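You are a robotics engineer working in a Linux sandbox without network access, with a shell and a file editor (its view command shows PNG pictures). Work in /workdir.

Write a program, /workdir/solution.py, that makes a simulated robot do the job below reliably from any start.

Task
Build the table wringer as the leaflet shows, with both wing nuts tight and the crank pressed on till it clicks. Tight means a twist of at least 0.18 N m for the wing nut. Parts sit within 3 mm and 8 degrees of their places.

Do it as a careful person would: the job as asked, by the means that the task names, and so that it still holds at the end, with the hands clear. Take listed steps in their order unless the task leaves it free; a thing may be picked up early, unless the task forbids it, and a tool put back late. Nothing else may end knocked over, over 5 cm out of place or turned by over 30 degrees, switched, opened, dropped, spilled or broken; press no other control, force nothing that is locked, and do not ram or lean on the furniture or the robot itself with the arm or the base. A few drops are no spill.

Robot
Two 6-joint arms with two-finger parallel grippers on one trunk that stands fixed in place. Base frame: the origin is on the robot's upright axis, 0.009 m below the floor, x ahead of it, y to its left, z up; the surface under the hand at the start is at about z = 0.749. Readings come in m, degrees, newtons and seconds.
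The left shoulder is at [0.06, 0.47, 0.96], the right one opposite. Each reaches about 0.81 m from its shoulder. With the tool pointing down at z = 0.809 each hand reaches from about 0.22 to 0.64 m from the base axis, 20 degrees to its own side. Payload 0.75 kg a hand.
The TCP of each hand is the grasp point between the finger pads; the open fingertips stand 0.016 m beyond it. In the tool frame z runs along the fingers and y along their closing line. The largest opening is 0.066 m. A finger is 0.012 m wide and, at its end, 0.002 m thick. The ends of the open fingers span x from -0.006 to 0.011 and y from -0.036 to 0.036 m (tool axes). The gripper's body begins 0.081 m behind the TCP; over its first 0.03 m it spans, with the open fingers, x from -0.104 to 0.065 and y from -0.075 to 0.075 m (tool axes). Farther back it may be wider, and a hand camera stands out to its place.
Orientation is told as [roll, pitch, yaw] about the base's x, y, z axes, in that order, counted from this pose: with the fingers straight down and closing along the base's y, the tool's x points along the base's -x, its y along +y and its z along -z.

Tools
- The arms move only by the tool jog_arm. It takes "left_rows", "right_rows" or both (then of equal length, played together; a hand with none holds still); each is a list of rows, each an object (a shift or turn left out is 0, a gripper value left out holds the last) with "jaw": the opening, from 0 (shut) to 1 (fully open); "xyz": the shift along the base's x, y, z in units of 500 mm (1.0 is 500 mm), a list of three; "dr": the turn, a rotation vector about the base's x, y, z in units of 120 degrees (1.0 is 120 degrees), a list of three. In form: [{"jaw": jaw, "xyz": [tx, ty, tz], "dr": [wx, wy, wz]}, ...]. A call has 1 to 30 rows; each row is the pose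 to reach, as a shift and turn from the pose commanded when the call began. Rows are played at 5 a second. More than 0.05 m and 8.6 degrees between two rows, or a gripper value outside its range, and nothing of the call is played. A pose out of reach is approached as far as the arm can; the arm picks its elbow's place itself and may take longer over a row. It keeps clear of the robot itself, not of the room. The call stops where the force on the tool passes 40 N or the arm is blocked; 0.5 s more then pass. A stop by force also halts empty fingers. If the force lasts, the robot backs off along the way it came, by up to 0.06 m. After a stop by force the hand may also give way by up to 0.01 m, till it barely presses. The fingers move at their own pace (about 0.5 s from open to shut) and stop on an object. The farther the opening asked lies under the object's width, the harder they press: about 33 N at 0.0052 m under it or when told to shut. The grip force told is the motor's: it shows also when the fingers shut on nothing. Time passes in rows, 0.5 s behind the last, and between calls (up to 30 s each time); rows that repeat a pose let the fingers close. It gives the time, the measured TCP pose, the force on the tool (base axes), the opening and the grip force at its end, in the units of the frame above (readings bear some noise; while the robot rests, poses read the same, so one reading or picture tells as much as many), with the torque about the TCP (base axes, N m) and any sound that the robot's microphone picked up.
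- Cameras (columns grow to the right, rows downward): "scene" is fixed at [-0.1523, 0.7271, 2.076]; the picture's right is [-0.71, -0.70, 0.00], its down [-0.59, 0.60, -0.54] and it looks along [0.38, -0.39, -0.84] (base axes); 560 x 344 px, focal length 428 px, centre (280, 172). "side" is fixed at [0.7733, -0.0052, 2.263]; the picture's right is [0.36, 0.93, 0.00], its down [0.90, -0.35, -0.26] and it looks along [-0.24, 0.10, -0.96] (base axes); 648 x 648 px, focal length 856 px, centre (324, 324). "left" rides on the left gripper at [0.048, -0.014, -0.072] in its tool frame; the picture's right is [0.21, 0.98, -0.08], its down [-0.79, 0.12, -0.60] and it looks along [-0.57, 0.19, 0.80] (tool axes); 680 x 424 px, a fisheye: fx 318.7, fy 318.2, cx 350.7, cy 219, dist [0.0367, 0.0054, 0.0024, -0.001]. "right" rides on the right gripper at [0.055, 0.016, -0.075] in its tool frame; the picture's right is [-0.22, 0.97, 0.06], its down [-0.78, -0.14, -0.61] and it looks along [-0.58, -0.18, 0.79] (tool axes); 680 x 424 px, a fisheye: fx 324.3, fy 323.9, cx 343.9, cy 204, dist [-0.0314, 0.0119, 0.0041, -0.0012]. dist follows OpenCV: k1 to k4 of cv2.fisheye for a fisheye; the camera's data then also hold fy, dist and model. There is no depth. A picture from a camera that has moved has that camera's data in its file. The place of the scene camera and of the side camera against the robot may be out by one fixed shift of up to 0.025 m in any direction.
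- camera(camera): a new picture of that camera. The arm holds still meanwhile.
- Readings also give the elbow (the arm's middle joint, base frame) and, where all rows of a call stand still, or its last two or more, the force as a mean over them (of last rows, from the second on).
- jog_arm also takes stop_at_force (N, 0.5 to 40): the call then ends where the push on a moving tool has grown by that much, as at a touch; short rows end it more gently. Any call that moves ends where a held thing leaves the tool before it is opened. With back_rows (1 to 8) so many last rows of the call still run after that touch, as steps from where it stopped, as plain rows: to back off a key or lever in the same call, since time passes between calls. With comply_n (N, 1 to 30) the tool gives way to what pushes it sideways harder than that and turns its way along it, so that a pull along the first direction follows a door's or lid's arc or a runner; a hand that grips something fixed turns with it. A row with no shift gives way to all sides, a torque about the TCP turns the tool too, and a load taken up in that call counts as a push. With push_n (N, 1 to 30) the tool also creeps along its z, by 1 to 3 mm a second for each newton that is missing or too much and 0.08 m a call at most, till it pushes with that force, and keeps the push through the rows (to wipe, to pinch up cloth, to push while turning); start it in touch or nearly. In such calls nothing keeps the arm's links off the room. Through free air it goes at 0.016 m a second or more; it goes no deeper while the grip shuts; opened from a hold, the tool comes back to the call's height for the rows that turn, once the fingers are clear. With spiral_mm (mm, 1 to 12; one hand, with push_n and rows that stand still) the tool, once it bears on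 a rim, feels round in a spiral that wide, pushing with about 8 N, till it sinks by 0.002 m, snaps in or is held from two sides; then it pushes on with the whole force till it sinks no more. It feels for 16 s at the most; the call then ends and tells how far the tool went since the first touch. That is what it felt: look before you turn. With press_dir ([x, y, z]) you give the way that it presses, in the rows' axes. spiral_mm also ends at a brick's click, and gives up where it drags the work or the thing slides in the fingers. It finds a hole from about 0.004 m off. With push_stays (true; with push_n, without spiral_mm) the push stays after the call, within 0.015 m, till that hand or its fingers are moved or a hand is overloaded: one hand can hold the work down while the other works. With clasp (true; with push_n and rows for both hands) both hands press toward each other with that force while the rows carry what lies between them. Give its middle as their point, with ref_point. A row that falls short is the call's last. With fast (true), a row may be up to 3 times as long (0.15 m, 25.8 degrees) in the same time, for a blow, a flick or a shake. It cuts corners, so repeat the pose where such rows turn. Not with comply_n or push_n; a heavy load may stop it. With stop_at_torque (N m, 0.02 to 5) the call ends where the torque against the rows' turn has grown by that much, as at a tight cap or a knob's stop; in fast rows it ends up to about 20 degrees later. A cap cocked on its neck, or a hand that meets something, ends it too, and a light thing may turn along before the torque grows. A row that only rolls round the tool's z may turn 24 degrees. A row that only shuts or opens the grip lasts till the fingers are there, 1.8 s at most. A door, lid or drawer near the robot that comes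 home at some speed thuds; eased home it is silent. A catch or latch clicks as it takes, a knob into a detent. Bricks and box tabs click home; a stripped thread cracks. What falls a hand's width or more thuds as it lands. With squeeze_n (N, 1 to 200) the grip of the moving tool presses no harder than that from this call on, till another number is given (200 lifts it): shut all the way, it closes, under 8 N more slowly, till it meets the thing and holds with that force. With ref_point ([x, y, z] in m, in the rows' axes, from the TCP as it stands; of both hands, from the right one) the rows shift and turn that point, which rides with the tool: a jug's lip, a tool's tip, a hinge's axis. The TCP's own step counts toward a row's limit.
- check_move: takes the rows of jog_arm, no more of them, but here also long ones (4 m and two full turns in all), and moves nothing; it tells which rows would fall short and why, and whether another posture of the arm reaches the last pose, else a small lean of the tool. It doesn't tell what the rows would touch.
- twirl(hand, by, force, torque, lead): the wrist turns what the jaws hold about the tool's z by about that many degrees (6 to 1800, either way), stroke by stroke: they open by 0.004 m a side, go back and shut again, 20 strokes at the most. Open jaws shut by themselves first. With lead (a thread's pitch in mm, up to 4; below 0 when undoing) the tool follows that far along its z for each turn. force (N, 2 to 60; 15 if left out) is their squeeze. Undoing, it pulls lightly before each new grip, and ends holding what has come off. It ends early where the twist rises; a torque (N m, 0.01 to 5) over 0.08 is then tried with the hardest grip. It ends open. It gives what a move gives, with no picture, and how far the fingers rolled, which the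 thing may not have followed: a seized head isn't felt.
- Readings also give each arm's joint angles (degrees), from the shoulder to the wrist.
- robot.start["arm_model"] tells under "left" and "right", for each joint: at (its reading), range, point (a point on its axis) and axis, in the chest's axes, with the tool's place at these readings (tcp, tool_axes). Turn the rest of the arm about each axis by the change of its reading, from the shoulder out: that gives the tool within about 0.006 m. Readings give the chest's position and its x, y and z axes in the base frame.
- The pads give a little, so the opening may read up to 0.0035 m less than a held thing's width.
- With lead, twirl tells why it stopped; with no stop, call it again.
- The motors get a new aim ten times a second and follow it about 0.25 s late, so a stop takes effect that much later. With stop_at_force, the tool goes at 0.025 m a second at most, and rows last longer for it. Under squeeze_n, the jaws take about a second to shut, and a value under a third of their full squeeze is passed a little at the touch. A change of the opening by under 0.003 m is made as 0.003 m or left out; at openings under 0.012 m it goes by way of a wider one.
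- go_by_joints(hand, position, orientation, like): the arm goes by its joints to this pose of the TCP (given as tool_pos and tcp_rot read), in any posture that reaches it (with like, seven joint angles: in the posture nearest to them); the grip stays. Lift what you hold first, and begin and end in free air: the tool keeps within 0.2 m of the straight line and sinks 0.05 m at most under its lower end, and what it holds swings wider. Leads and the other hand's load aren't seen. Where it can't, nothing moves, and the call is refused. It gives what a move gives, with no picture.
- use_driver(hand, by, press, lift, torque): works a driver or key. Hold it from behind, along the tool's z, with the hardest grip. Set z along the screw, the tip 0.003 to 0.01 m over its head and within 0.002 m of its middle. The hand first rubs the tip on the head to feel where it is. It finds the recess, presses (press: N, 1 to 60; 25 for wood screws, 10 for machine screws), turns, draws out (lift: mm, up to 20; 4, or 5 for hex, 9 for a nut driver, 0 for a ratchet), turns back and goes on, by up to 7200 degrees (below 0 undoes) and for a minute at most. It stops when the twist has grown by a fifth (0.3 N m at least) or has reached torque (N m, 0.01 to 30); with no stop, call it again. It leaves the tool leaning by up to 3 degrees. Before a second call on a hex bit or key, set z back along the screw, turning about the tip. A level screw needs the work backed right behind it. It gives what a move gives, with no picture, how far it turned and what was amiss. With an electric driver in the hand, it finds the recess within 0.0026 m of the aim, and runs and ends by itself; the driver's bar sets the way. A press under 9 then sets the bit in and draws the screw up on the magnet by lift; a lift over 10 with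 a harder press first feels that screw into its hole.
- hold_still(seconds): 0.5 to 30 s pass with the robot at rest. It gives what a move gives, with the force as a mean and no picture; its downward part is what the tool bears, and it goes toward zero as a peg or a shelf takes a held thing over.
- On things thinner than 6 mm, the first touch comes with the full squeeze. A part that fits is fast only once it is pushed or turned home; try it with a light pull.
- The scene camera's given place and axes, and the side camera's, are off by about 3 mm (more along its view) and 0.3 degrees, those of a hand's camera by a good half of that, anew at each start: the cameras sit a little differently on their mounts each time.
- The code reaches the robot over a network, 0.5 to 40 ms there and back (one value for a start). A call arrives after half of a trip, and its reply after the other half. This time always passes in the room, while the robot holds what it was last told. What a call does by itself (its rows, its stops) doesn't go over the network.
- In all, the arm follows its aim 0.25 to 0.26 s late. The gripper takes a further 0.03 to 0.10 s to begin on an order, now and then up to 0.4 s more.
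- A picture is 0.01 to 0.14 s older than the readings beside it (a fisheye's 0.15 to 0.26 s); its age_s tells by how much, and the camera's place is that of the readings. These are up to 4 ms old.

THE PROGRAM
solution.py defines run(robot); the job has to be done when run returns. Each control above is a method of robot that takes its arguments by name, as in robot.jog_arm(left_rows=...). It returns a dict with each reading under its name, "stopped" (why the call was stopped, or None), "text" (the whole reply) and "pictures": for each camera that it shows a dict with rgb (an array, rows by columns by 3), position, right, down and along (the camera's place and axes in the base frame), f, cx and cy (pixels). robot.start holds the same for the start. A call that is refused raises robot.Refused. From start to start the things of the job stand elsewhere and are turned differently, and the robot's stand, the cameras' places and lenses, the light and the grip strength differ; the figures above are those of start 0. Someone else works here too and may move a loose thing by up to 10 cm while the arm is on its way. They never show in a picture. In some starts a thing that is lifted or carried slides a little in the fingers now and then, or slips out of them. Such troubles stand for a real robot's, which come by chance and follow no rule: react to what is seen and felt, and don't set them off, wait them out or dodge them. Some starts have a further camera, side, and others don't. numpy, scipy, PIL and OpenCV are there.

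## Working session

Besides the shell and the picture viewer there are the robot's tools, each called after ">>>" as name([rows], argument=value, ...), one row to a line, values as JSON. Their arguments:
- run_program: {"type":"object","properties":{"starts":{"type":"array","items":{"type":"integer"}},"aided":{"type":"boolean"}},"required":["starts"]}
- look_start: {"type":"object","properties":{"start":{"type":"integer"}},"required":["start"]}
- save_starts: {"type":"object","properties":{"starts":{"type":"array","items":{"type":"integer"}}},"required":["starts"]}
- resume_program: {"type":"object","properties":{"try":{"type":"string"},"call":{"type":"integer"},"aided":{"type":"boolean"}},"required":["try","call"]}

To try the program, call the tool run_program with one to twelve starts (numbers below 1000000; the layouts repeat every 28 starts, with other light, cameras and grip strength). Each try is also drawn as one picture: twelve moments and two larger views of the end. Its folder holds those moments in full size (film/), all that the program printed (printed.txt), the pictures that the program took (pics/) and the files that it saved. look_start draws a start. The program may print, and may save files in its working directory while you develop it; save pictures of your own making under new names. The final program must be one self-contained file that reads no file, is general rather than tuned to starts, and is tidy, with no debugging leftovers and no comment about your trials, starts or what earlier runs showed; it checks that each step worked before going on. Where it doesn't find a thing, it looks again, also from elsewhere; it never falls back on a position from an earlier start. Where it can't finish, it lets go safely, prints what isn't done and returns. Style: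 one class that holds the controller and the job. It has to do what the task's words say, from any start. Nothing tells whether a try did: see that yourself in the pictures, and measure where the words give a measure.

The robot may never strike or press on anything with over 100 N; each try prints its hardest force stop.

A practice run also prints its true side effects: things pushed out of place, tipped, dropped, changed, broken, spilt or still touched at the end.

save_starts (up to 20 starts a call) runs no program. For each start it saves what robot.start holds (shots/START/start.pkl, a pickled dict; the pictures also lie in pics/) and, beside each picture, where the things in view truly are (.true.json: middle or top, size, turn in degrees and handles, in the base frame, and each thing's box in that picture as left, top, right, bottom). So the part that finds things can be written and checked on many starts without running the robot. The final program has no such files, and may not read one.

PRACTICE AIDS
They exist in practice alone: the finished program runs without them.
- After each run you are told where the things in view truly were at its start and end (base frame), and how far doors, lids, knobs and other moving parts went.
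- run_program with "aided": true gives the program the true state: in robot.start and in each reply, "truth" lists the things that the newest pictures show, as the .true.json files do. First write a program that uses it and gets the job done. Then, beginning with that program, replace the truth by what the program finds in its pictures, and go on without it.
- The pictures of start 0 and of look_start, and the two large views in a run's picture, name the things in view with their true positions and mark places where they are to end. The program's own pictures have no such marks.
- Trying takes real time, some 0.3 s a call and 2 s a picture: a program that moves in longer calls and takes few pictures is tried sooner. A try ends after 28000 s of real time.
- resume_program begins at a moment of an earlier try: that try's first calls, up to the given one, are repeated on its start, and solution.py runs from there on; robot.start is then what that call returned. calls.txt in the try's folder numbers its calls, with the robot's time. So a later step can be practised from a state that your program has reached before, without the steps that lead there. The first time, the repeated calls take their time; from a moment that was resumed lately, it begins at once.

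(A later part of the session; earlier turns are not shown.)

```bash
cd /workdir && cat src/g_move.py && cat dev/x7.py dev/x3.py
```

```text
# ---------------------------------------------------------------- the controller and the job

# Poses high over the table: azimuth, radius, tilt and roll, as for the left hand.
OUTLOOKS = [(22, 0.44, 5, 0), (10, 0.22, -15, -25), (-15, 0.24, -15, 0), (-55, 0.36, -12, 25),
            (-50, 0.49, 10, 0), (-25, 0.5, 12, -20), (-5, 0.42, -10, 0)]
PARKED = (5, 0.24, -5, 0)
SIDESTEPS = MM * np.array([(0, 0), (0, 0), (1, 0), (-1, 0), (0, 1), (0, -1), (2, 0), (-2, 0)])
RUB = MM * np.array([(5, 0, -2), (-5, 0, -2), (0, 4, -2), (0, -4, -2), (4, 0, -2), (-4, 0, -2), (0, 0, -1)])
SNUG, TIGHT, PITCH = 0.13, 0.42, 1 * MM   # twists in N m: a nut begins to bear, and is surely tight
SPOT_CORNERS = np.array([(x, y, 0.003) for x in (-0.012, 0.012) for y in (-0.012, 0.012)])


class Setback(Exception):
    """A step did not work out."""


class WringerJob:
    def __init__(self, robot):
        self.robot = robot
        self.arms = {name: Record(name=name, bias=np.zeros(11), lens_shift=SAME, tint=None,
                                  sag=np.zeros(6), load=None, command=None) for name in HANDS}
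        for hand, arm in self.arms.items():
            arm.mount = inv(read_tool(robot.start, hand)) @ camera_of(robot.start["pictures"][hand])[1]
        self.table, self.scale, self.busy = 0.74, 1.0, None
        self.sightings, self.things, self.swept = [], [], []
        self.note(robot.start)

    # ------------------------------------------------------------ moving

    def note(self, reply):
        self.reply = reply
        for arm in self.arms.values():
            arm.joints = postures(arm.name, read_tool(reply, arm.name))
            arm.tool = biased(arm.name, arm.bias, arm.joints)
            arm.width = reply[arm.name + "_width"]
        return reply

    def learn_sag(self, arm, travel):
        """Learns how far the joints rest from their command, friction aside."""
        lag = arm.joints - postures(arm.name, arm.command)
        shown = np.where(np.abs(travel) > 0.13, lag + np.sign(travel) * PLAY,
                         np.clip(arm.sag, lag - PLAY, lag + PLAY))
        arm.sag = arm.sag + (0.85 if norm(travel) > 10 else 0.6) * (shown - arm.sag)
        arm.aim = arm.joints

    def reset_command(self, arm, joints):
        """Goes to a posture by an absolute order, after which the commanded pose is known."""
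        pose = forward(arm.name, joints)
        turn = Rotation.from_matrix((pose @ DOWN)[:3, :3]).as_euler("xyz", degrees=True)
        side = -OUTWARD[arm.name]
        like = np.insert(joints * [side, 1, 1, side, 1, side], 2, 0)
        self.note(self.robot.go_by_joints(hand=arm.name, position=pose[:3, 3].tolist(),
                                          orientation=turn.tolist(), like=like.tolist()))
        arm.command, arm.aim, arm.sag, arm.in_step = pose, arm.joints, arm.joints - joints, True

    def follow(self, arm, path, opening=None, free=True, **options):
        """Plays postures as rows, leading each joint by its sag and friction.

        free tells that the move ends without touching anything. Gives why it stopped, if it did.
        """
        orders, mark, before = [], arm.aim, arm.joints
        lead = np.clip(postures(arm.name, arm.command) + arm.sag - arm.aim, -PLAY, PLAY) * 0.7
        for joints in path:
            going = np.abs(joints - mark) > 0.05
            before = np.where(going & ((joints - mark) * lead < 0), mark, before)
            lead = np.where(going, np.sign(joints - mark) * PLAY, lead)
            mark = np.where(going, joints, mark)
            orders.append(forward(arm.name, joints - arm.sag + lead))
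        jaw = {} if opening is None else {"jaw": float(np.clip(opening / OPEN, 0, 1))}
        for first in range(0, len(orders), 30):
            poses = [arm.command, *orders[first:first + 30]]
            strides = norm(np.reshape([gap(b, a) for a, b in zip(poses, poses[1:])], (-1, 2, 3)))
            fast = {"fast": True} if (strides > (0.049, 0.148)).any() else {}
            rows = [{"xyz": (step[:3] / 0.5).tolist(), "dr": (np.degrees(step[3:]) / 120).tolist(),
                     **jaw} for step in (gap(pose, arm.command) for pose in poses[1:])]
            self.note(self.robot.jog_arm(**{arm.name + "_rows": rows}, **fast, **options))
            arm.command, arm.aim = poses[-1], path[-1]
            if self.reply["stopped"]:
                self.lose_step(arm)
                return self.reply["stopped"]
        if free:
            self.learn_sag(arm, arm.joints - before)
        return None

    def lose_step(self, arm):
        """After a stop the robot commands the pose that it has reached."""
        arm.command, arm.aim, arm.in_step = forward(arm.name, arm.joints - arm.sag), arm.joints, False

    def line(self, arm, *poses, pace=0.03, **options):
        """Moves the tool straight from pose to pose."""
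        rows = [arm.aim]
        for pose in poses:
            start = biased(arm.name, arm.bias, rows[-1])
            step = gap(pose, start)
            path = solve(arm, np.array([moved(start, t * step) for t in np.linspace(0, 1, 25)]))
            if leeway(path).min() < min(-4, leeway(path[0])):
                raise Setback("it is out of reach")
            rows.extend(paced(arm.name, path, pace))
        return self.follow(arm, rows[1:], **options)

    def settle(self, arm, pose, within=1.0, tries=3, free=True):
        """Corrects the tool until it is within some millimetres of a pose, sideways above all."""
        for _ in range(tries):
            error = gap(pose, arm.tool)
            if norm(error[3:]) < np.radians(0.7 * within):
                error[3:] = 0
            if norm(error * [1, 1, 0.35, 0.03, 0.03, 0.03]) < within * MM:
                return
            goal = solve(arm, moved(arm.tool, error))
            self.follow(arm, paced(arm.name, np.linspace(arm.aim, goal, 3), 0.015), free=free)

    def take_turn(self, arm):
        """Only one arm at a time leaves its parking place."""
        if self.busy is not None and self.busy is not arm:
            self.go_aloft(self.busy, PARKED)
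        self.busy = arm

    def travel(self, arm, pose, opening=None):
        """Moves the tool to a pose by a route that keeps it and its load clear of everything."""
        self.take_turn(arm)
        goal = solve(arm, pose)
        if leeway(goal) < -4:
            raise Setback("it is out of reach")
        carried = finger_points(max(arm.width, opening or 0))
        if arm.load:
            carried = np.vstack([carried, apply(arm.hold, sketch(arm.load.kind.form))])
        route = safest_route(arm, goal, carried, self.ground(arm.load))
        if self.follow(arm, paced(arm.name, route, 0.04 if arm.load else 0.06), opening):
            raise Setback("the arm was stopped on its way")
        if not arm.in_step:
            self.reset_command(arm, postures(arm.name, arm.command))

    def go_aloft(self, arm, outlook):
        azimuth, radius, tilt, roll = outlook
        side = OUTWARD[arm.name]
        pose = polar(arm.name, side * azimuth, radius, 1.08, tilt, side * roll)
        if arm.command is None:
            self.reset_command(arm, solve(arm, pose))
        else:
            self.travel(arm, pose, OPEN)
        self.busy = None if outlook is PARKED else arm
RESUME=['/workdir/runs/030_start48/ck_in_1116.pkl']
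def main(J):
    arm=J.arms['left']; base=J.base; seat=J.crank_seat; k=J.scale
    t=J.named('crank')[0]; R=J.named('cream roller')[0]; G=J.named('grey roller')[0]
    def say(f):
        F=J.reply['left_ft_force']; J.look(arm); w=arm.width*500
        log(f,F,*[apply(inv(base)@arm.tool,np.array([-2.6,s*w,16])*MM)*1e3/k for s in(-1,1)],true_rel(J,t)[:34],true_rel(J,R)[:6],true_rel(J,G)[:6])
    def here(): return base@shift(x=gap(inv(base)@arm.tool@arm.hold,seat)[0])@seat@inv(arm.hold)
    J.push(arm,base@seat@inv(arm.hold),-base[:3,0]*5); say(5); J.push(arm,here(),-base[:3,0]*1)
    J.set_jaws(arm,arm.width+.005); J.note(J.robot.hold_still(seconds=2)); say('open'); J.set_jaws(arm,0); say('shut')
    for f in (3,6,0): J.push(arm,here(),-base[:3,0]*f); say(f)
    J.release(arm); t.pose=J.frame.pose@seat_of('crank',1,k); say('free'); checkpoint(J,'free')
    def clamp(x=0,y=0,z=0,s=1,lean=65):
        return base@shift(*np.array([125*k+x,s*y,85.5*k+z])*MM)@rx(s*lean)@ry(2)@rz(s*(-90-5))@DOWN@shift(2.6*MM,s*OPEN/2,-16*MM)
    T=clamp(); log(T[:3,0],[apply(inv(base)@T,np.array([-2.6,s*33,16])*MM)*1e3/k for s in(-1,1)],solve(arm,T))
    J.travel(arm,clamp(-2,-65,30),OPEN); base=J.see_frame(J.look(arm))
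    for y,z in ((-52,20),(-44,14),(-38,10)): J.line(arm,clamp(-2,y,z),pace=.005)
    say('before'); J.line(arm,clamp(-2,-24,7),clamp(1,-15,4),clamp(1,1,3),pace=.006,free=False); say('at')
    down=base[:3,:3]@[0,6,-24]
    J.push(arm,clamp(),down); say('down')
    J.set_jaws(arm,0); say('shut')
    J.set_jaws(arm,OPEN); say('open'); J.push(arm,clamp(z=3),down*0); J.line(arm,clamp(0,-40,15),pace=.01); say('out')
def main(J):
    J.map_table(); checkpoint(J,'map'); log('missing',[t.kind.name for t in J.things if t.pose is None])
    J.persist(J.draw_frame_near); p=J.frame.pose; J.persist(J.study_frame); log('study',six(gap(J.frame.pose,p)),J.residuals)
    for n in list(STAGES)[:7]:
        for t,e in zip(J.named(n),SIDES):
            checkpoint(J,n[:3]+str(e)); t.end=e
            J.persist(J.fit_part,t)
```

```bash
cd /workdir && cat src/h_look.py src/i_plan.py
```

```text
    # ------------------------------------------------------------ looking

    def snap(self, arm):
        """Takes a picture once the arm is at rest; the camera's place tells where it has got to."""
        time.sleep(0.25)
        picture = self.robot.camera(camera=arm.name)["pictures"][arm.name]
        lens, camera = camera_of(picture)
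        arm.joints = postures(arm.name, camera @ inv(arm.mount))
        arm.tool = biased(arm.name, arm.bias, arm.joints)
        return Record(hand=arm.name, lens=lens, joints=arm.joints, rgb=picture["rgb"], width=arm.width)

    def develop(self, view):
        arm = self.arms[view.hand]
        view.mount, view.blurred = arm.lens_shift @ arm.mount, {}
        view.pose = biased(arm.name, arm.bias, view.joints) @ view.mount
        view.light = blur((view.rgb / np.float32(255)) ** 2.2, 0.7)
        view.odds = paint_odds(view.rgb, arm.tint)
        view.clear = clear_field(view.lens, view.rgb.shape[:2], view.mount, view.width)
        return view

    def look(self, arm):
        return self.develop(self.snap(arm))

    def tune_camera(self, arm, views):
        """Learns a camera's colour cast, and its true place from the open fingers in its view."""
        arm.tint = table_tint([view.rgb for view in views])
        for view in views[:4]:
            self.develop(view)
            view.pose, view.clear = view.mount, np.ones_like(view.clear)
        prior = expect(shape(finger_solids(views[0].width / MM), 1.0), SAME, (2, 2, 2, 0.1, 0.1, 0.1))
        arm.lens_shift = shift(*-fit(views[:4], prior, (), hunt(views[0], prior)).pose[:3, 3])

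    def survey(self):
        """Views of the whole table from high up."""
        views = []
        for arm in self.arms.values():
            taken = []
            for outlook in OUTLOOKS:
                self.go_aloft(arm, outlook)
                taken.append(self.snap(arm))
            self.go_aloft(arm, PARKED)
            if arm.tint is None:
                self.tune_camera(arm, taken)
            views += map(self.develop, taken)
        return views

    def inspect(self, spot, distance=0.2, ignoring=(), away_from=(), hands=HANDS):
        """A view of a spot from about a distance, from elsewhere than the given views."""
        ground, blocking, options = self.ground(), self.bodies(*ignoring), []
        way, slope, roll, far = np.reshape(np.meshgrid(
            np.arange(0, 360, 30), (12, 32, 52), np.arange(0, 360, 45), (1, 1.35, 1.8)), (4, -1))
        cameras = shift(*spot) @ rz(way) @ ry(slope) @ shift(z=distance * far) @ DOWN @ rz(roll)
        eyes = cameras[:, :3, 3]
        hidden = sum(cast_all([(form, shift(*-spot - aside) @ pose) for form, pose in blocking],
                              unit(eyes - spot))[0] < 1 for aside in SPOT_CORNERS)
        again = sum(np.exp(-8 * norm(unit(eyes - spot) - unit(view.pose[:3, 3] - spot)) ** 2)
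                    for view in away_from)
        for arm in (self.arms[hand] for hand in hands):
            tools = cameras @ rx(-12) @ inv(arm.mount)
            clear = headroom(ground, apply_each(tools, finger_points(OPEN)))[:, 3] > 0.015
            cost = (effort(arm, tools, OPEN, ground, 0) + 4 * far + 2 * hidden + 6 * again + np.abs(slope - 25) / 20
                    + np.where(clear, norm(solve(arm, tools) - arm.joints) / 60, np.inf))
            options.append((cost.min() + 2 * (arm is not self.busy), arm, tools[cost.argmin()]))
        cost, arm, tool = min(options, key=lambda option: option[0])
        if np.isinf(cost):
            raise Setback("no camera can get to see it")
        self.travel(arm, tool, OPEN)
        return self.look(arm)

    def sight(self, view, pose, anchor, reaches=(6, 3, 2)):
        prior = expect(self.frame.kind.form, pose, (25, 25, 25, 4, 4, 4), view.pose, view.pose[:3, 3])
        found = fit([view], prior, reaches=reaches)
        if found.score > 0.33 and found.count > 120:
            seen = inv(view.pose) @ found.pose
            seen[:3, 3] /= self.scale
            play = np.diag(np.repeat([MM, np.radians(0.2)], 3) ** 2)
            weights = np.linalg.inv(np.linalg.cholesky(np.linalg.inv(found.firmness) + play))
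            return [Record(hand=view.hand, joints=view.joints, mount=view.mount, seen=seen,
                           weights=weights, anchor=anchor, pose=found.pose,
                           worth=found.score ** 3 * found.count)]
        return []

    def recalibrate(self, views=()):
        start = [*self.arms["left"].bias, *self.arms["right"].bias, self.table / MM, self.scale * 100]
        x, self.frame.pose, self.residuals = adjust(self.sightings, start)
        self.arms["left"].bias, self.arms["right"].bias = x[:22].reshape(2, 11)
        self.table, self.scale = x[22] * MM, x[23] / 100
        for view in views:
            view.pose = biased(view.hand, self.arms[view.hand].bias, view.joints) @ view.mount

    def find_frame(self, views):
        self.frame = Record(kind=make_kinds(1.0)["frame"])
        spots = grid(0.015, self.table).reshape(-1, 3)
        rough = []
        for view in views:
            guess = sweep([view], self.frame.kind.form, np.eye(4), spots, range(0, 180, 10), 1)[0]
            if guess.score > 0.4:
                rough += self.sight(view, guess.pose, None, (25, 15, 10, 6, 3, 2))
        anchor = level(max(rough, key=lambda item: item.worth).pose, self.table)
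        for item in rough:
            item.anchor = anchor
            if item.pose[:3, 0] @ anchor[:3, 0] < 0:
                item.seen, item.pose = item.seen @ rz(180), item.pose @ rz(180)
        self.sightings = [item for item in rough if norm(gap(item.pose, anchor) * [3, 3, 3, 1, 1, 1]) < 0.35]
        for _ in range(2):
            self.recalibrate(views)
            self.frame.kind = make_kinds(self.scale)["frame"]
            self.sightings = []
            for view in views:
                prior = expect(self.frame.kind.form, self.frame.pose, (4, 4, 4, 1.2, 1.2, 0.8), view.pose, view.pose[:3, 3])
                self.sightings += self.sight(view, stepped(prior, hunt(view, prior)), self.frame.pose)
        self.recalibrate(views)

    def bodies(self, *without):
        return [(thing.kind.form, thing.pose) for thing in self.things
                if thing.pose is not None and not any(thing is other for other in without)]

    def named(self, name):
        return [thing for thing in self.things if thing.kind.name == name]

    def search_large(self, views, thing, lies=1):
        """The likeliest find of a large thing in the views."""
        kind = self.kinds[thing.kind.name]
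        spots = grid(np.clip(kind.form.radius / 12, 0.005, 0.015), self.table)
        spots, yaws, sizes = spots[within(spots, self.plot, 0)], np.arange(0, kind.period, 5), [kind]
        for other in self.things:
            shared = {other.kind.name, kind.name} <= {"rest", "grey roller", "cream roller"}
            if other is not thing and other.pose is not None and not shared:
                spots = spots[berth(spots, corners_of(other)) > 0.012]
        rollers = [middle(other) for other in self.things
                   if "roller" in other.kind.name and other.pose is not None]
        if kind.name == "rest" and rollers:
            spots, yaws = spots[norm(spots - np.mean(rollers, 0)) < 0.07], np.arange(60, 121, 2)
        if kind.name == "cream roller" and rollers and thing.last_seen is None:
            spots = spots[norm(spots - rollers[0]) < 0.22]
        if kind.name == "leaflet":
            spots, yaws = spots[spots[:, 0] > self.plot[0, 3]], np.arange(-110, -69, 5)
            sizes = [make_kinds(scale)["leaflet"] for scale in (0.92, 0.98, 1.04)]
        finds = [found for size in sizes for lie in size.lies[:lies]
                 for found in find_large(views, size, lie, spots, yaws, self.bodies(thing))]
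        return sorted(finds, key=lambda found: -found.score)

    def search_small(self, views, lies=1):
        """Looks closely at the busiest spots in the views until no small part is missing."""
        small = [thing for thing in self.things if thing.kind.small and not thing.seated]
        kinds, close = [kind for kind in self.kinds.values() if kind.small], []
        spots = busy_spots(views, grid(0.005, self.table), self.plot, self.bodies())
        spots = list(spots[:4 + 2 * sum(thing.pose is None for thing in small)])
        while spots and any(thing.pose is None for thing in small):
            spot = spots.pop(0)
            if any(berth(spot, corners_of(t)) < 0.006 for t in small if t.pose is not None):
                continue
            showing = [view for view in close if norm(view.pose[:3, 3] - spot) < 0.27
                       and unhidden(view, spot + 2.5 * SPOT_CORNERS, self.bodies(*small))[1].all()]
            view = showing[-1] if showing else self.inspect(spot)
            close.append(view)
            for found in identify(view, kinds, lies, spot, self.bodies())[:1]:
                same = [thing for thing in small if thing.kind is found.kind]
                away = [0 if t.pose is None else norm(middle(t) - middle(found)) for t in same]
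                if found.score > 0.12 and min(away, default=1) < 0.13:
                    same[np.argmin(away)].pose = found.pose
                    same[np.argmin(away)].score = found.score

    def tell_ends(self, thing, views):
        """Settles which way round a long thing lies, looking at its ends if need be."""
        kind, others = thing.kind, self.bodies(thing)
        views = best_views(views, kind.form, thing.pose, others, 6)
        shown = sum((marks_shown(view, kind, thing.pose, others) for view in views), np.zeros((2, 2)))
        for end in (*SIDES, *SIDES, None):
            lead = np.subtract(*shown[0] / (shown[1] + 5))
            if end is None or shown[1].min() > 20 and abs(lead) > 0.2:
                break
            views.append(self.inspect(apply(thing.pose, [end * 0.14, 0, kind.marks.centre[2]]),
                                      ignoring=[thing], away_from=views[-2:]))
            shown += marks_shown(views[-1], kind, thing.pose, others)
        thing.pose = thing.pose @ rz(180 * (lead < 0))

    def map_table(self):
        """Finds the frame, calibrates the arms on it, and finds the table and all else on it."""
        views = self.survey()
        self.find_frame(views)
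        self.kinds = make_kinds(self.scale)
        self.capped_frame = shape(frame_solids() + bar_solids(POST_TOP), self.scale, 4)
        self.things = [self.frame] + [Record(kind=kind, pose=None, end=1, seated=False, grudges=0, last_seen=None)
                                      for kind in list(self.kinds.values())[1:] for _ in range(kind.count)]
        self.plot = find_table(views, self.frame.pose[:3, 3], self.table)
        for arm in self.arms.values():
            arm.tint = tint_within([view for view in views if view.hand == arm.name], self.plot)
        views = [self.develop(view) for view in views]
        for thing in self.things[1:]:
            for found in [] if thing.kind.small else self.search_large(views, thing)[:1]:
                if found.score > 0.65 or thing.kind.name not in STAGES:
                    thing.kind, thing.pose, thing.score = found.kind, found.pose, found.score
                else:
                    self.confirm_large(views, thing)
        for drum in find_clutter(views, grid(0.01, self.table), self.plot, self.bodies()):
            if all(berth(middle(drum), apply(pose, form.corners)) > 0.04 for form, pose in self.bodies()):
                self.things.append(drum)
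        self.search_small(views)
        for thing in self.things:
            if thing.pose is not None and thing.kind.marks:
                self.tell_ends(thing, views)

    def confirm_large(self, views, thing):
        """Looks more closely at the places where the views may show a large thing."""
        for guess in self.search_large(views, thing, 2)[:4]:
            view = self.inspect(middle(guess), 0.2 + thing.kind.form.radius / 2)
            for found in self.search_large([view], thing, 2)[:1]:
                if found.score > 0.6:
                    thing.pose, thing.score = found.pose, found.score
                    return [view]
        return []

    def search_again(self, thing):
        """Looks for a lost part round its last place, and then all over the table."""
        views = []
        for wide in (False, False, True) if thing.last_seen is not None else (True,):
            views = self.survey() if wide else [self.inspect(thing.last_seen, 0.32, away_from=views)]
            if thing.kind.small:
                self.search_small(views, 4)
            else:
                views += self.confirm_large(views, thing)
            if thing.pose is not None:
                if thing.kind.marks:
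                    self.tell_ends(thing, views)
                return
        raise Setback("it is nowhere to be seen")

    def lose(self, thing):
        thing.last_seen, thing.pose = np.append(middle(thing)[:2], self.table), None
        thing.grudges = 0

    def see_lying(self, view, thing, afresh):
        """Updates where a part lies from a view close over it."""
        kind, others = thing.kind, self.bodies(thing)
        slack = ((4, 7) if kind.small else (7, 3)) if afresh else (2, 2)
        finds = [track(view, lying(kind, thing.pose, *slack), others, 600)]
        if afresh and kind.small:
            spot = np.append(middle(thing)[:2], self.table)
            for guess in identify(view, [kind], 4 if finds[0].score < 0.25 else 1, spot, others)[:1]:
                if norm(gap(nearest_twin(kind, guess.pose, finds[0].pose), finds[0].pose)) > 0.004:
                    finds.append(fit([view], lying(kind, guess.pose, 2, 4), others))
        found = max(finds, key=lambda found: found.score)
        self.trace("lying", view, thing, found)
        if found.score < 0.15 or found.weakest < 0.08:
            self.lose(thing)
            raise Setback("it is not where it was")
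        thing.pose = nearest_twin(kind, found.pose, thing.pose)

    def see_frame(self, view, millimetres=3, degrees=1):
        """Where the frame is for the arm that took a view, with that arm's small errors."""
        bar = [thing for thing in self.named("bar") if thing.seated]
        form = self.capped_frame if bar else self.frame.kind.form
        prior = expect(form, self.frame.pose, (millimetres, millimetres, 2, 0.5, 0.5, degrees))
        found = track(view, prior, self.bodies(self.frame, *bar), 300 if millimetres < 4 else 1500)
        self.trace("frame", view, self.frame, found)
        if found.score < 0.15:
            raise Setback("the frame is not where it was")
        return found.pose

    def see_load(self, arm, view):
        """Updates how a part sits in the fingers, where it may have slid."""
        thing, tips = arm.load, arm.tool @ TIP
        slack = np.array([2.5, 0.5, 2.5, 4 if thing.kind.name in ("pan", "crank") else 1.2,
                          6 if thing.kind.small else 3, 1.5])
        finds = [track(view, expect(thing.kind.form, arm.tool @ shift(x) @ arm.hold, slack * more, tips, tips[:3, 3]),
                       self.bodies(thing), 800)
                 for x, more in ((0, 1), *((x, (1.3, 1, 2, 1, 1.5, 1)) for x in (-0.009, 0, 0.009)))]
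        found = max(finds, key=lambda found: (found.score + found.weakest) * (1 + 0.25 * (found is finds[0])))
        self.trace("load", view, thing, found)
        if found.score < 0.13:
            raise Setback("it has slipped in the fingers")
        thing.pose, arm.hold = found.pose, inv(arm.tool) @ found.pose

    # ------------------------------------------------------------ planning

    def ground(self, *without, extra=()):
        return relief([*self.bodies(*without), *extra], self.table)

    def seatings(self, thing, frame_pose):
        """The poses in which a part may sit, and the efforts by arm, grip and pose."""
        name = thing.kind.name
        lined_up, _, let_go = np.array(STAGES[name]) * self.scale * MM
        seats = seat_of(name, thing.end, self.scale) @ turns_at_seat(name)
        ground = self.ground(thing, self.frame, extra=[(self.frame.kind.form, frame_pose)])
        efforts = grip_efforts(self.arms.values(), thing.kind, frame_pose @ short_of(name, seats, let_go),
                               ground, 0.01 + (name != "crank") * (lined_up - let_go))
        efforts[:, [not grip.seats for grip in thing.kind.grips]] = np.inf
        return (seats[:, None] @ thing.kind.twins).reshape(-1, 4, 4), efforts.reshape(*efforts.shape[:2], -1)

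    def next_leg(self, thing):
        """Plans a part's way to its seat, or out of the way of the frame if that is to move."""
        arms, ground, clearing = list(self.arms.values()), self.ground(thing), len(self.swept) > 0
        goal = self.swept[-1] if clearing else self.frame.pose
        final = self.seatings(thing, goal)[1].min(-1)
        if np.isinf(final.min()) and not clearing:
            raise Setback("no hand can reach its seat")
        tipped = thing.pose[2, :3] @ thing.kind.lies[0][2, :3] < 0.7
        try:
            return relay(arms, thing, self.stops_for(thing, 4 if tipped else 1),
                         np.minimum(final, 20) if clearing else final, ground,
                         self.ground(thing, extra=[(self.frame.kind.form, goal)]), clearing)
        except Setback:
            if thing.kind.name == "bar":
                return bar_slide(arms, thing, ground, self.plot)
            if thing.kind.small or thing.kind.name == "crank":
                return odd_pinch(arms, thing, ground)
            raise

    def stops_for(self, thing, lies):
        ahead = self.ground(thing, extra=[(self.frame.kind.form, pose) for pose in self.swept[::-2]])
        return free_stops(thing.kind, ahead, self.plot, lies)

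    def next_pulls(self):
        loose = [thing for thing in self.things if thing.kind.name in STAGES]
        rollers = [thing for thing in loose if "roller" in thing.kind.name]
        fixed = self.ground(self.frame, *(thing for thing in loose if "roller" not in thing.kind.name))
        return plan_tow(self.arms["left"], self.frame, self.kinds, self.scale, fixed,
                        self.ground(self.frame), self.plot, np.array([middle(t) for t in rollers]))

    def in_the_way(self):
        """The loose parts that the frame would meet or shut in, in the order to move them."""
        outer = self.frame.kind.form.corners[:8]
        rims, found = apply_each(np.array([self.frame.pose, *self.swept]), outer), []
        for thing in self.things:
            if thing.pose is None or thing.kind.name not in STAGES or "roller" in thing.kind.name:
                continue
            points = apply(thing.pose, sketch(thing.kind.form))
            gaps = [berth(points, rim).min() for rim in rims]
            if min(gaps) < min(0.015, gaps[0] - 0.003) or gaps[-1] < min(0.03, gaps[0] - 0.003):
                found.append(thing)
            elif gaps[-1] < min(0.07, gaps[0]) or not thing.kind.small:
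                later = self.ground(thing, self.frame, extra=[(self.frame.kind.form, self.swept[-1])])
                if grip_efforts(self.arms.values(), thing.kind, thing.pose, later).min() > 7:
                    found.append(thing)
        return sorted(found, key=lambda thing: (not thing.kind.small, -thing.kind.form.radius))
```

```bash
cd /workdir && cat src/f_plan.py src/f_tow.py
```

```text
# ---------------------------------------------------------------- room on the table

CELL, MAP_CORNER, MAP_SIZE = 2.5 * MM, np.array([-0.1, -1.0]), np.array([460, 880])
MARGINS = np.array([1.5, 4, 7, 12, 20, 32]) * MM


def level(pose, height):
    """The pose with the same place and heading that stands upright at a height."""
    return shift(*pose[:2, 3], height) @ rz(heading(pose[:3, 0]))


def grid(step, height):
    x, y = np.mgrid[0.17:0.9:step, -0.85:1.1:step]
    return np.dstack([x, y, np.full_like(x, height)])


def middle(thing):
    return apply(thing.pose, thing.kind.form.centre)


def corners_of(thing):
    return apply(thing.pose, thing.kind.form.corners)


def berth(points, corners):
    """How far, seen from above, points lie outside the hull of some corners."""
    sides = ConvexHull(corners[:, :2]).equations
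    return (points[..., :2] @ sides[:, :2].T + sides[:, 2]).max(-1)


def sketch(form, count=60):
    """A few points spread over a shape's edges."""
    points = np.vstack([form.corners, form.points, form.rims[:, :3] - form.rims[:, 6:7] * [0, 0, 1]
                        * np.abs(form.rims[:, 3:4])])
    chosen, far = [], norm(points - form.centre)
    while len(chosen) < count and far.max() > 0.011:
        chosen.append(points[far.argmax()])
        far = np.minimum(far if len(chosen) > 1 else np.inf, norm(points - chosen[-1]))
    return np.array(chosen)


def cells_of(points):
    return np.clip((points[..., :2] - MAP_CORNER) / CELL + 0.5, 0, MAP_SIZE - 1).astype(np.int32)


def relief(bodies, table):
    """Heights of the table, the robot's stand and the bodies, widened by each of the margins."""
    x, y = MAP_CORNER[:, None, None] + CELL * np.mgrid[:MAP_SIZE[0], :MAP_SIZE[1]]
    heights = np.where((x < 0.18) & (np.abs(y) < 0.64), 0.85, table).astype(np.float32)
    heights[np.hypot(x - 0.06, np.abs(y) - 0.47) < 0.085] = 1.0
    for form, pose in bodies:
        cells = cells_of(apply(pose, form.corners))
        area = tuple(slice(a, b + 1) for a, b in zip(cells.min(0), cells.max(0)))
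        eye = apply(pose, form.centre) + [0, 0, 60]
        beams = unit(np.dstack([x[area], y[area], 0 * x[area] + table]).reshape(-1, 3) - eye)
        top = eye[2] + cast(form, apply(inv(pose), eye), beams @ pose[:3, :3])[0] * beams[:, 2]
        heights[area] = np.maximum(heights[area], top.reshape(x[area].shape))
    discs = [np.uint8(np.hypot(*np.mgrid[-13:14, -13:14]) <= m / CELL + 0.5) for m in MARGINS]
    return Record(table=table, tops=np.dstack([cv2.dilate(heights, disc) for disc in discs])
                  .reshape(-1, len(MARGINS)))


def headroom(ground, points):
    """For each set of points and each margin, the least height above the relief."""
    cells = cells_of(points)
    tops = ground.tops[cells[..., 0] * MAP_SIZE[1] + cells[..., 1]]
    return (points[..., 2:].astype(np.float32) - tops).min(-2)


def finger_points(opening):
    sections = [(16, -2.6, 7.6, 0, 2), (8, -5.4, 9.2, 1, 5.5), (0, -8.2, 10.8, 1.5, 9),
                (-12, -12.5, 13.2, 3, 14), (-30, -19, 17, 4, 22), (-44, -25, 26, 3, 31),
                (-62, -31, 28, 3, 35)]
    return np.array([(x, side * (opening / MM / 2 + y), z) for z, x0, x1, y0, y1 in sections
                     for side in SIDES for x, y in ((x0, y0), (x0, y1), (x1, y0), (x1, y1),
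                                                    ((x0 + x1) / 2, y1))]) * MM


def palm_points():
    across = np.interp(np.linspace(-108, 72, 9), [-108, -45, 45, 72], [32, 77, 77, 36])
    points = [(x, y, -60) for x in (32, 51, 70) for y in (-34, -12, 12, 34)]
    for x, half in zip(np.linspace(-108, 72, 9), across):
        points += [(x, y, -78) for y in np.linspace(-half, half, round(half / 11) + 1)]
        points += [(x, side * half, z) for side in SIDES for z in (-112, -145)]
    return np.array(points) * MM


PALM = palm_points()


def arm_points(tools, joints):
    """Points on the gripper's body and under the forearm."""
    waist, slope = np.radians(joints[..., 0]), np.radians(joints[..., 1] + joints[..., 2])
    along = np.stack([np.cos(waist) * np.sin(slope), np.sin(waist) * np.sin(slope), np.cos(slope)], -1)
    aside = np.stack([-np.sin(waist), np.cos(waist), 0 * waist], -1)
    axes = np.stack([along, aside, np.cross(aside, along)], -2)
    forearm = np.array([(-back, y, 0.04) for back in np.arange(0, 0.23, 0.028) for y in (-0.03, 0, 0.03)])
    wrist = apply_each(tools, np.array([[0, 0, -HAND]]))
    return np.concatenate([apply_each(tools, PALM), wrist + forearm @ axes], -2)


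def effort(arm, tools, opening, ground, rise=0.04):
    """How awkward it is for an arm to bring its tool to each pose; infinite where it cannot."""
    joints = solve(arm, tools)
    room = np.minimum(leeway(joints), leeway(solve(arm, shift(z=rise) @ tools)) + 2)
    cost = np.where(room > 0, 4 * np.exp(-np.maximum(room, 0) / 6) + 2 * (1 + tools[..., 2, 2]), np.inf)
    can = np.isfinite(cost)
    fingers = headroom(ground, apply_each(tools[can], finger_points(opening))) > -1.5 * MM
    cost[can] += np.array([np.inf, 3, 1, 0.3, 0, 0, 0])[fingers.sum(-1)]
    can = np.isfinite(cost)
    body = headroom(ground, arm_points(tools[can], joints[can])) > MARGINS * 0.7
    cost[can] += np.array([np.inf, 8, 3, 1.2, 0.4, 0, 0])[body.sum(-1)]
    return cost


def grip_efforts(arms, kind, poses, ground, rise=0.04):
    """Efforts by arm, grip, pose and twin for holding a thing at some poses."""
    twins = np.reshape(poses, (-1, 1, 4, 4)) @ kind.twins
    return np.array([[effort(arm, twins @ grip.pose, grip.opening, ground, rise) + grip.cost
                      + slant_cost(kind, twins @ grip.pose) for grip in kind.grips] for arm in arms])


def slant_cost(kind, tools):
    """The fingers close level, unless they hold something round."""
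    round_thing = "roller" in kind.name or kind.name == "crank"
    return np.where(round_thing | (np.abs(tools[..., 2, 1]) < 0.25), 0, np.inf)


def relay(arms, thing, stops, final, ground, later, must_stop):
    """The first leg of the easiest way to get a thing into a grip from which it can be seated.

    final holds the effort of seating by arm and grip; on the way the thing may be put down at
    any of the stops, for another grip or the other arm.
    """
    here = grip_efforts(arms, thing.kind, thing.pose, ground)[:, :, 0] + thing.grudges
    onward = final + (np.inf if must_stop else 0)
    if (here.min(-1) + onward).min() > 9:
        there = grip_efforts(arms, thing.kind, stops.poses, later)
        holding, least = final, there.min(-1)
        for _ in range(4):
            lying_there = (least + holding[..., None]).min((0, 1))[stops.settles]
            through = least + lying_there + stops.costs + 5
            holding = np.minimum(final, through.min(-1, initial=np.inf))
        onward = np.minimum(onward, through.min(-1, initial=np.inf))
    total = here + onward[..., None]
    a, g, t = np.unravel_index(total.argmin(), total.shape)
    if np.isinf(total.min()):
        raise Setback("no grip is within reach")
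    leg = Record(arm=arms[a], grip=thing.kind.grips[g], twin=thing.kind.twins[t], choice=(a, g),
                 stop=None, lifts=True, cost=total.min())
    if must_stop or onward[a, g] < final[a, g]:
        i = through[a, g].argmin()
        twin = thing.kind.twins[there[a, g, i].argmin()]
        leg.stop, leg.settled = stops.poses[i] @ twin, stops.poses[stops.settles[i]]
    return leg


def odd_pinch(arms, thing, ground):
    """The easiest way to pinch a small thing about its middle, whichever way it is turned."""
    points, best = apply(thing.pose, sketch(thing.kind.form)), Record(cost=np.inf)
    boss = {"wing nut": (0, 0, 0.007), "crank": (0, 0, 0.013)}.get(thing.kind.name)
    centre = apply(thing.pose, boss or thing.kind.form.centre)
    points = points[norm(points - centre) < 0.036]
    for yaw in range(0, 360, 15):
        extent = apply(rz(-yaw), points - centre)[:, 1]
        opening = min(np.ptp(extent) + 0.009, OPEN)
        tools = (shift(*centre) @ rz(yaw) @ shift(y=(extent.min() + extent.max()) / 2)
                 @ ry(np.arange(-50, 51, 10)) @ DOWN @ inv(TIP))
        for arm in arms:
            costs = effort(arm, tools, opening, ground, 0.02) + 30 * opening
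            if costs.min() < best.cost:
                grip = Record(pose=inv(thing.pose) @ tools[costs.argmin()], width=None, opening=opening)
                best = Record(arm=arm, grip=grip, twin=SAME, stop=None, lifts=True, cost=costs.min())
    if np.isinf(best.cost):
        raise Setback("no hand can get at it")
    return best


def bar_slide(arms, bar, ground, plot):
    """A way to slide the bar by a corner of its head to where it can be lifted by its middle."""
    scale, centre, legs = bar.kind.form.high[0] / 155, middle(bar), []
    steps = [np.append(rz(way)[:3, 0] * length, [0, 0, turn]) for way in range(0, 360, 30)
             for length in (0.05, 0.1, 0.15) for turn in (0, 0.5, -0.5)]
    paths = np.array([[moved(bar.pose, t * step) for t in (0.2, 0.4, 0.6, 0.8, 1)] for step in steps])
    points = apply_each(paths, sketch(bar.kind.form) * [1, 1, 0])
    stops = paths[(headroom(ground, points)[..., 1] > -0.005).all(1) & within(points, plot, 0).all((1, 2)), -1]
    onward = np.minimum(grip_efforts(arms, bar.kind, stops, ground).min((0, 1, 3)), 100 * stops[:, 0, 3])
    lugs = [grip for x in SIDES for y in SIDES for grip in pinches((x * CHEEK, y * 26, 7.5), rz(90), 40)]
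    for arm, grip in ((arm, grip) for grip in sized(lugs, scale / MM) for arm in arms):
        costs = effort(arm, np.vstack([[bar.pose], stops]) @ grip.pose, grip.opening, ground, 0.01)
        legs += [Record(arm=arm, grip=grip, twin=SAME, stop=stop, lifts=False, cost=cost)
                 for stop, cost in zip(stops, costs[0] + costs[1:] + onward) if np.isfinite(cost)]
    if not legs:
        raise Setback("no hand can get at it")
    return min(legs, key=lambda leg: leg.cost + 5 * norm(leg.stop[:3, 3] - centre))


def free_stops(kind, ground, plot, lies=1, count=500):
    """Poses on the bare table in which a thing may be put down, most of them between the arms."""
    dice = np.random.default_rng(0)
    x, y, yaw, luck = dice.uniform([0.2, -0.5, 0, 0], [0.75, 1, 360, 1], (60 * count, 4)).T
    nearer, farther = (np.hypot(x - 0.06, np.abs(y) + side * 0.47) for side in (-1, 1))
    keep = (nearer < 0.66) & ((farther < 0.7) | (luck < (0.12 if kind.small else 1)))
    places = shift(x[keep], y[keep], ground.table) @ rz(yaw[keep])
    lies = [(lie, 0) for lie in kind.lies[:lies + (kind.name in ("crank", "wing nut"))]]
    if "roller" in kind.name:
        lies = [(shift(z=kind.form.high[2]), 4)]
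    points = np.vstack([apply(lie, sketch(kind.form)) for lie, _ in lies]) * [1, 1, 0]
    points = apply_each(places, np.vstack([points, points[:24] * [1, 0.2, 0]]))
    free = (headroom(ground, points) > -2 * MM).sum(1) * within(points, plot, 0.04 * kind.small).all(1)
    chosen = np.flatnonzero(free >= 4 + kind.small)[:count * 2 // len(kind.twins) // len(lies)]
    settles = list(range(len(lies)))
    if kind.name == "wing nut":
        for lean in (10, -10, 18, -18):
            lies.append((shift(z=abs(lean) * 0.125 * MM) @ ry(lean), (lean / 12) ** 2))
            settles.append(1)
    return Record(poses=np.vstack([places[chosen] @ lie for lie, _ in lies]),
                  costs=np.concatenate([(6 - free[chosen]) * 0.7 + cost for _, cost in lies]),
                  settles=np.concatenate([np.arange(len(chosen)) + i * len(chosen) for i in settles]))


def raised(arm, joints, height):
    """The posture with the tool that much higher, drawn in as far as the arm's reach demands."""
    if not height:
        return joints
    pose = shift(z=height) @ forward(arm.name, joints)
    wrist = pose[:3, 3] - HAND * pose[:3, 2] - SHOULDER[arm.name]
    most = np.sqrt(max(0.598 ** 2 - wrist[2] ** 2, 0.01))
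    pose[:2, 3] -= unit(wrist[:2]) * max(0, norm(wrist[:2]) - most)
    return np.clip(postures(arm.name, pose), JOINT_LOW, JOINT_HIGH)


def safest_route(arm, goal, carried, ground):
    """Postures from the arm's aim to the goal that keep the hand and its load off the relief."""
    heights, best = (0, 0.04, 0.1, 0.17, 0.26), (np.inf, None)
    ups, downs = ([raised(arm, joints, height) for height in heights
                   if not height or forward(arm.name, joints)[2, 3] + height < ground.table + 0.42]
                  for joints in (arm.aim, goal))

    def leg(a, b):
        path = np.linspace(a, b, 2 + int(norm((b - a) * [1, 1, 0.6, 0.4, 0.4, 0.3]) / 1.5))
        tools = biased(arm.name, arm.bias, path)
        points = np.concatenate([apply_each(tools, carried), arm_points(tools, path)], 1)
        risk = np.array([400, 60, 25, 10, 4, 2, 1])[(headroom(ground, points) > MARGINS).sum(1)]
        return (risk[1:] + risk[:-1]) @ norm(np.diff(points, axis=0)).max(1), list(path[1:])

    climbs, descents = ([leg(a, b) for a, b in zip(ups, ups[1:])],
                        [leg(b, a) for a, b in zip(downs, downs[1:])])
    for i, j in np.ndindex(len(ups), len(downs)):
        legs = [*climbs[:i], leg(ups[i], downs[j]), *descents[:j][::-1]]
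        cost = sum(cost for cost, _ in legs)
        if cost < best[0]:
            best = cost, [arm.aim, *(joints for _, path in legs for joints in path)]
    return np.array(best[1])


def seat_of(name, end, scale):
    """Where a part belongs, in the frame's axes; end tells which cheek it goes to."""
    x, y, z = {"pan": (0, 0, 7), "bearing": (CHEEK, 0, SLOT_FLOOR), "cream roller": (0, 0, 80.5),
               "grey roller": (0, 0, 120.5), "brass block": (CHEEK, 0, 125.5),
               "buffer": (CHEEK, 0, 160), "bar": (0, 0, POST_TOP),
               "wing nut": (CHEEK, STUD, POST_TOP + 14), "crank": (160, 0, 80.5)}[name]
    return shift(*np.array([x * end, y, z]) * scale * MM) @ ry(90 * (name == "crank"))


def turns_at_seat(name):
    """The turns about its own z that a part is free to have at its seat."""
    return rz(np.arange(0, 360, 15)) if name in ("wing nut", "crank") else SAME[None]


def short_of(name, seat, distance):
    """The pose in which a part has that far left to go to its seat, in the frame's axes."""
    return (shift(x=distance) if name == "crank" else shift(z=distance)) @ seat


def misfit(name, pose, place):
    """The gap from a place to a part's pose in the frame's axes, but for the turn that is free."""
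    if name in ("pan", "bearing", "brass block", "bar"):
        return gap(pose, place)
    axis = 0 if "roller" in name else 2
    return np.append((pose - place)[:3, 3], np.cross(place[:3, axis], pose[:3, axis]))


def sits(error):
    return norm(error[:3]) < 2.6 * MM and norm(error[3:]) < np.radians(6)


# Heights above its seat at which a part is lined up, first meets the wringer, and is let go.
STAGES = {"pan": (14, 6, 0), "bearing": (127, 119.7, 62), "cream roller": (112, 92, 0),
          "grey roller": (72, 52, 0), "brass block": (61, 54.2, 0), "buffer": (26, 11.5, 0),
          "bar": (33, 26.3, 0), "wing nut": (19, 12.3, 0), "crank": (44, 20, 0)}


# ---------------------------------------------------------------- towing the frame

GYRATION = 0.168   # how far from its middle the frame's friction acts, at the nominal scale


def towed(pose, post, targets, scale, steps=10):
    """The poses that the frame slides through while one post is pulled straight to each target."""
    yaw = np.full(len(targets), heading(pose[:3, 0]))
    start, poses = apply(pose, post)[:2], []
    stride = (targets - start) / steps
    for i in range(1, steps + 1):
        for _ in range(3):
            lever = rz(yaw)[:, :2, :2] @ post[:2]
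            twist = lever[:, 0] * stride[:, 1] - lever[:, 1] * stride[:, 0]
            yaw = yaw + np.degrees(twist / ((GYRATION * scale) ** 2 + post[:2] @ post[:2])) / 3
        poses.append(shift(*(start + i * stride).T, pose[2, 3]) @ rz(yaw) @ shift(*-post[:2]))
    return np.stack(poses, 1)


def remoteness(poses, scale, rollers):
    """How ill the frame's poses suit the left arm's upright hand, and the way to the rollers."""
    posts = apply_each(poses, np.array([(end * CHEEK, y, 0) for end in SIDES for y in (0, STUD)])
                       * scale * MM)[..., :2]
    out = posts - SHOULDER["left"][:2]
    bearing = np.degrees(np.arctan2(out[..., 1], out[..., 0])).min(-1)
    beside = norm(posts[..., None, :] - rollers[:, :2]).min((-1, -2))
    excess = [(norm(out).max(-1) - 0.512) / 0.011, (0.29 - norm(out).min(-1)) / 0.015,
              (-42 - bearing) / 6, (0.15 - beside) / 0.015]
    return np.square(np.maximum(excess, 0)).sum(0)


def plan_tow(arm, frame, kinds, scale, fixed, loose, plot, rollers):
    """Pulls that bring the frame into easy reach: for each, the post and the poses passed."""
    base = frame.kind.form.high
    rim = np.array([(x * base[0], y * base[1], 0) for x in np.linspace(-1, 1, 17)
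                    for y in np.linspace(-1, 1, 9) if max(abs(x), abs(y)) == 1])
    strides = np.array([rz(way)[:2, 0] * length for way in range(0, 360, 15)
                        for length in (0.03, 0.06, 0.1, 0.15, 0.2, 0.26, 0.33)])
    cranks = (short_of("crank", seat_of("crank", 1, scale), 0.007) @ turns_at_seat("crank")[:, None]
              @ np.array([grip.pose for grip in kinds["crank"].grips if not grip.cost])).reshape(-1, 4, 4)
    alone = relief([(frame.kind.form, shift(0.6, 0, 0.7)),
                    (kinds["bar"].form, shift(0.6, 0, 0.72) @ seat_of("bar", 1, scale))], 0.7)
    cranks = cranks[headroom(alone, apply_each(shift(0.6, 0, 0.7) @ cranks, PALM))[:, 3] > 0.01]
    cranks = cranks[cranks[:, 2, 2] < -0.4]

    def final_cost(pose):
        return (remoteness(pose, scale, rollers)
                + min(12, effort(arm, pose @ cranks, 0.04, fixed, 0).min()))

    def pulls(pose, end):
        post = np.array([end * CHEEK, 0, 0]) * scale * MM
        paths = towed(pose, post, apply(pose, post)[:2] + strides, scale)
        points = apply_each(paths, rim)
        free = (headroom(fixed, points) > -2 * MM).sum(-1)
        free_now = (headroom(fixed, apply(pose, rim)) > -2 * MM).sum()
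        squeeze = np.array([9, 4, 1.5, 0.5, 0.15, 0, 0])
        cost = (np.maximum(squeeze[free] - squeeze[free_now] * 0.6 ** np.arange(10), 0).sum(1)
                + 3 + 6 * norm(strides) + 2.5 * (headroom(loose, points)[..., 3] < -2 * MM).mean(1)
                + np.where(within(points, plot, 0.01).all((1, 2)), 0, np.inf))
        grips = rz(90 - 90 * end) @ np.array([grip.pose for grip in frame.kind.grips])
        room = np.minimum(leeway(solve(arm, paths[:, 3::3, None] @ grips)).min(1),
                          leeway(solve(arm, pose @ grips))).max(1)
        return paths, cost + np.where(room > 0, 4 * np.exp(-np.maximum(room, 0) / 6), np.inf)

    beam = [Record(pose=frame.pose, cost=0.0, pulls=[])]
    best = final_cost(frame.pose), []
    for _ in range(4):
        options = []
        for node, end in ((node, end) for node in beam for end in SIDES):
            paths, costs = pulls(node.pose, end)
            hope = node.cost + costs + 2 * np.sqrt(remoteness(paths[:, -1], scale, rollers))
            options += [Record(pose=paths[i, -1], cost=node.cost + costs[i], hope=hope[i],
                               pulls=[*node.pulls, Record(end=end, poses=paths[i])])
                        for i in np.flatnonzero(node.cost + costs < best[0])]
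        beam = []
        for node in sorted(options, key=lambda node: node.hope)[:400]:
            apart = [norm(apply(node.pose - other.pose, rim[::8])).max() for other in beam]
            if len(beam) < 24 and min(apart, default=1) > 0.045:
                beam.append(node)
            if node.cost + remoteness(node.pose, scale, rollers) < best[0]:
                best = min(best, (node.cost + final_cost(node.pose), node.pulls), key=lambda b: b[0])
    return best
```

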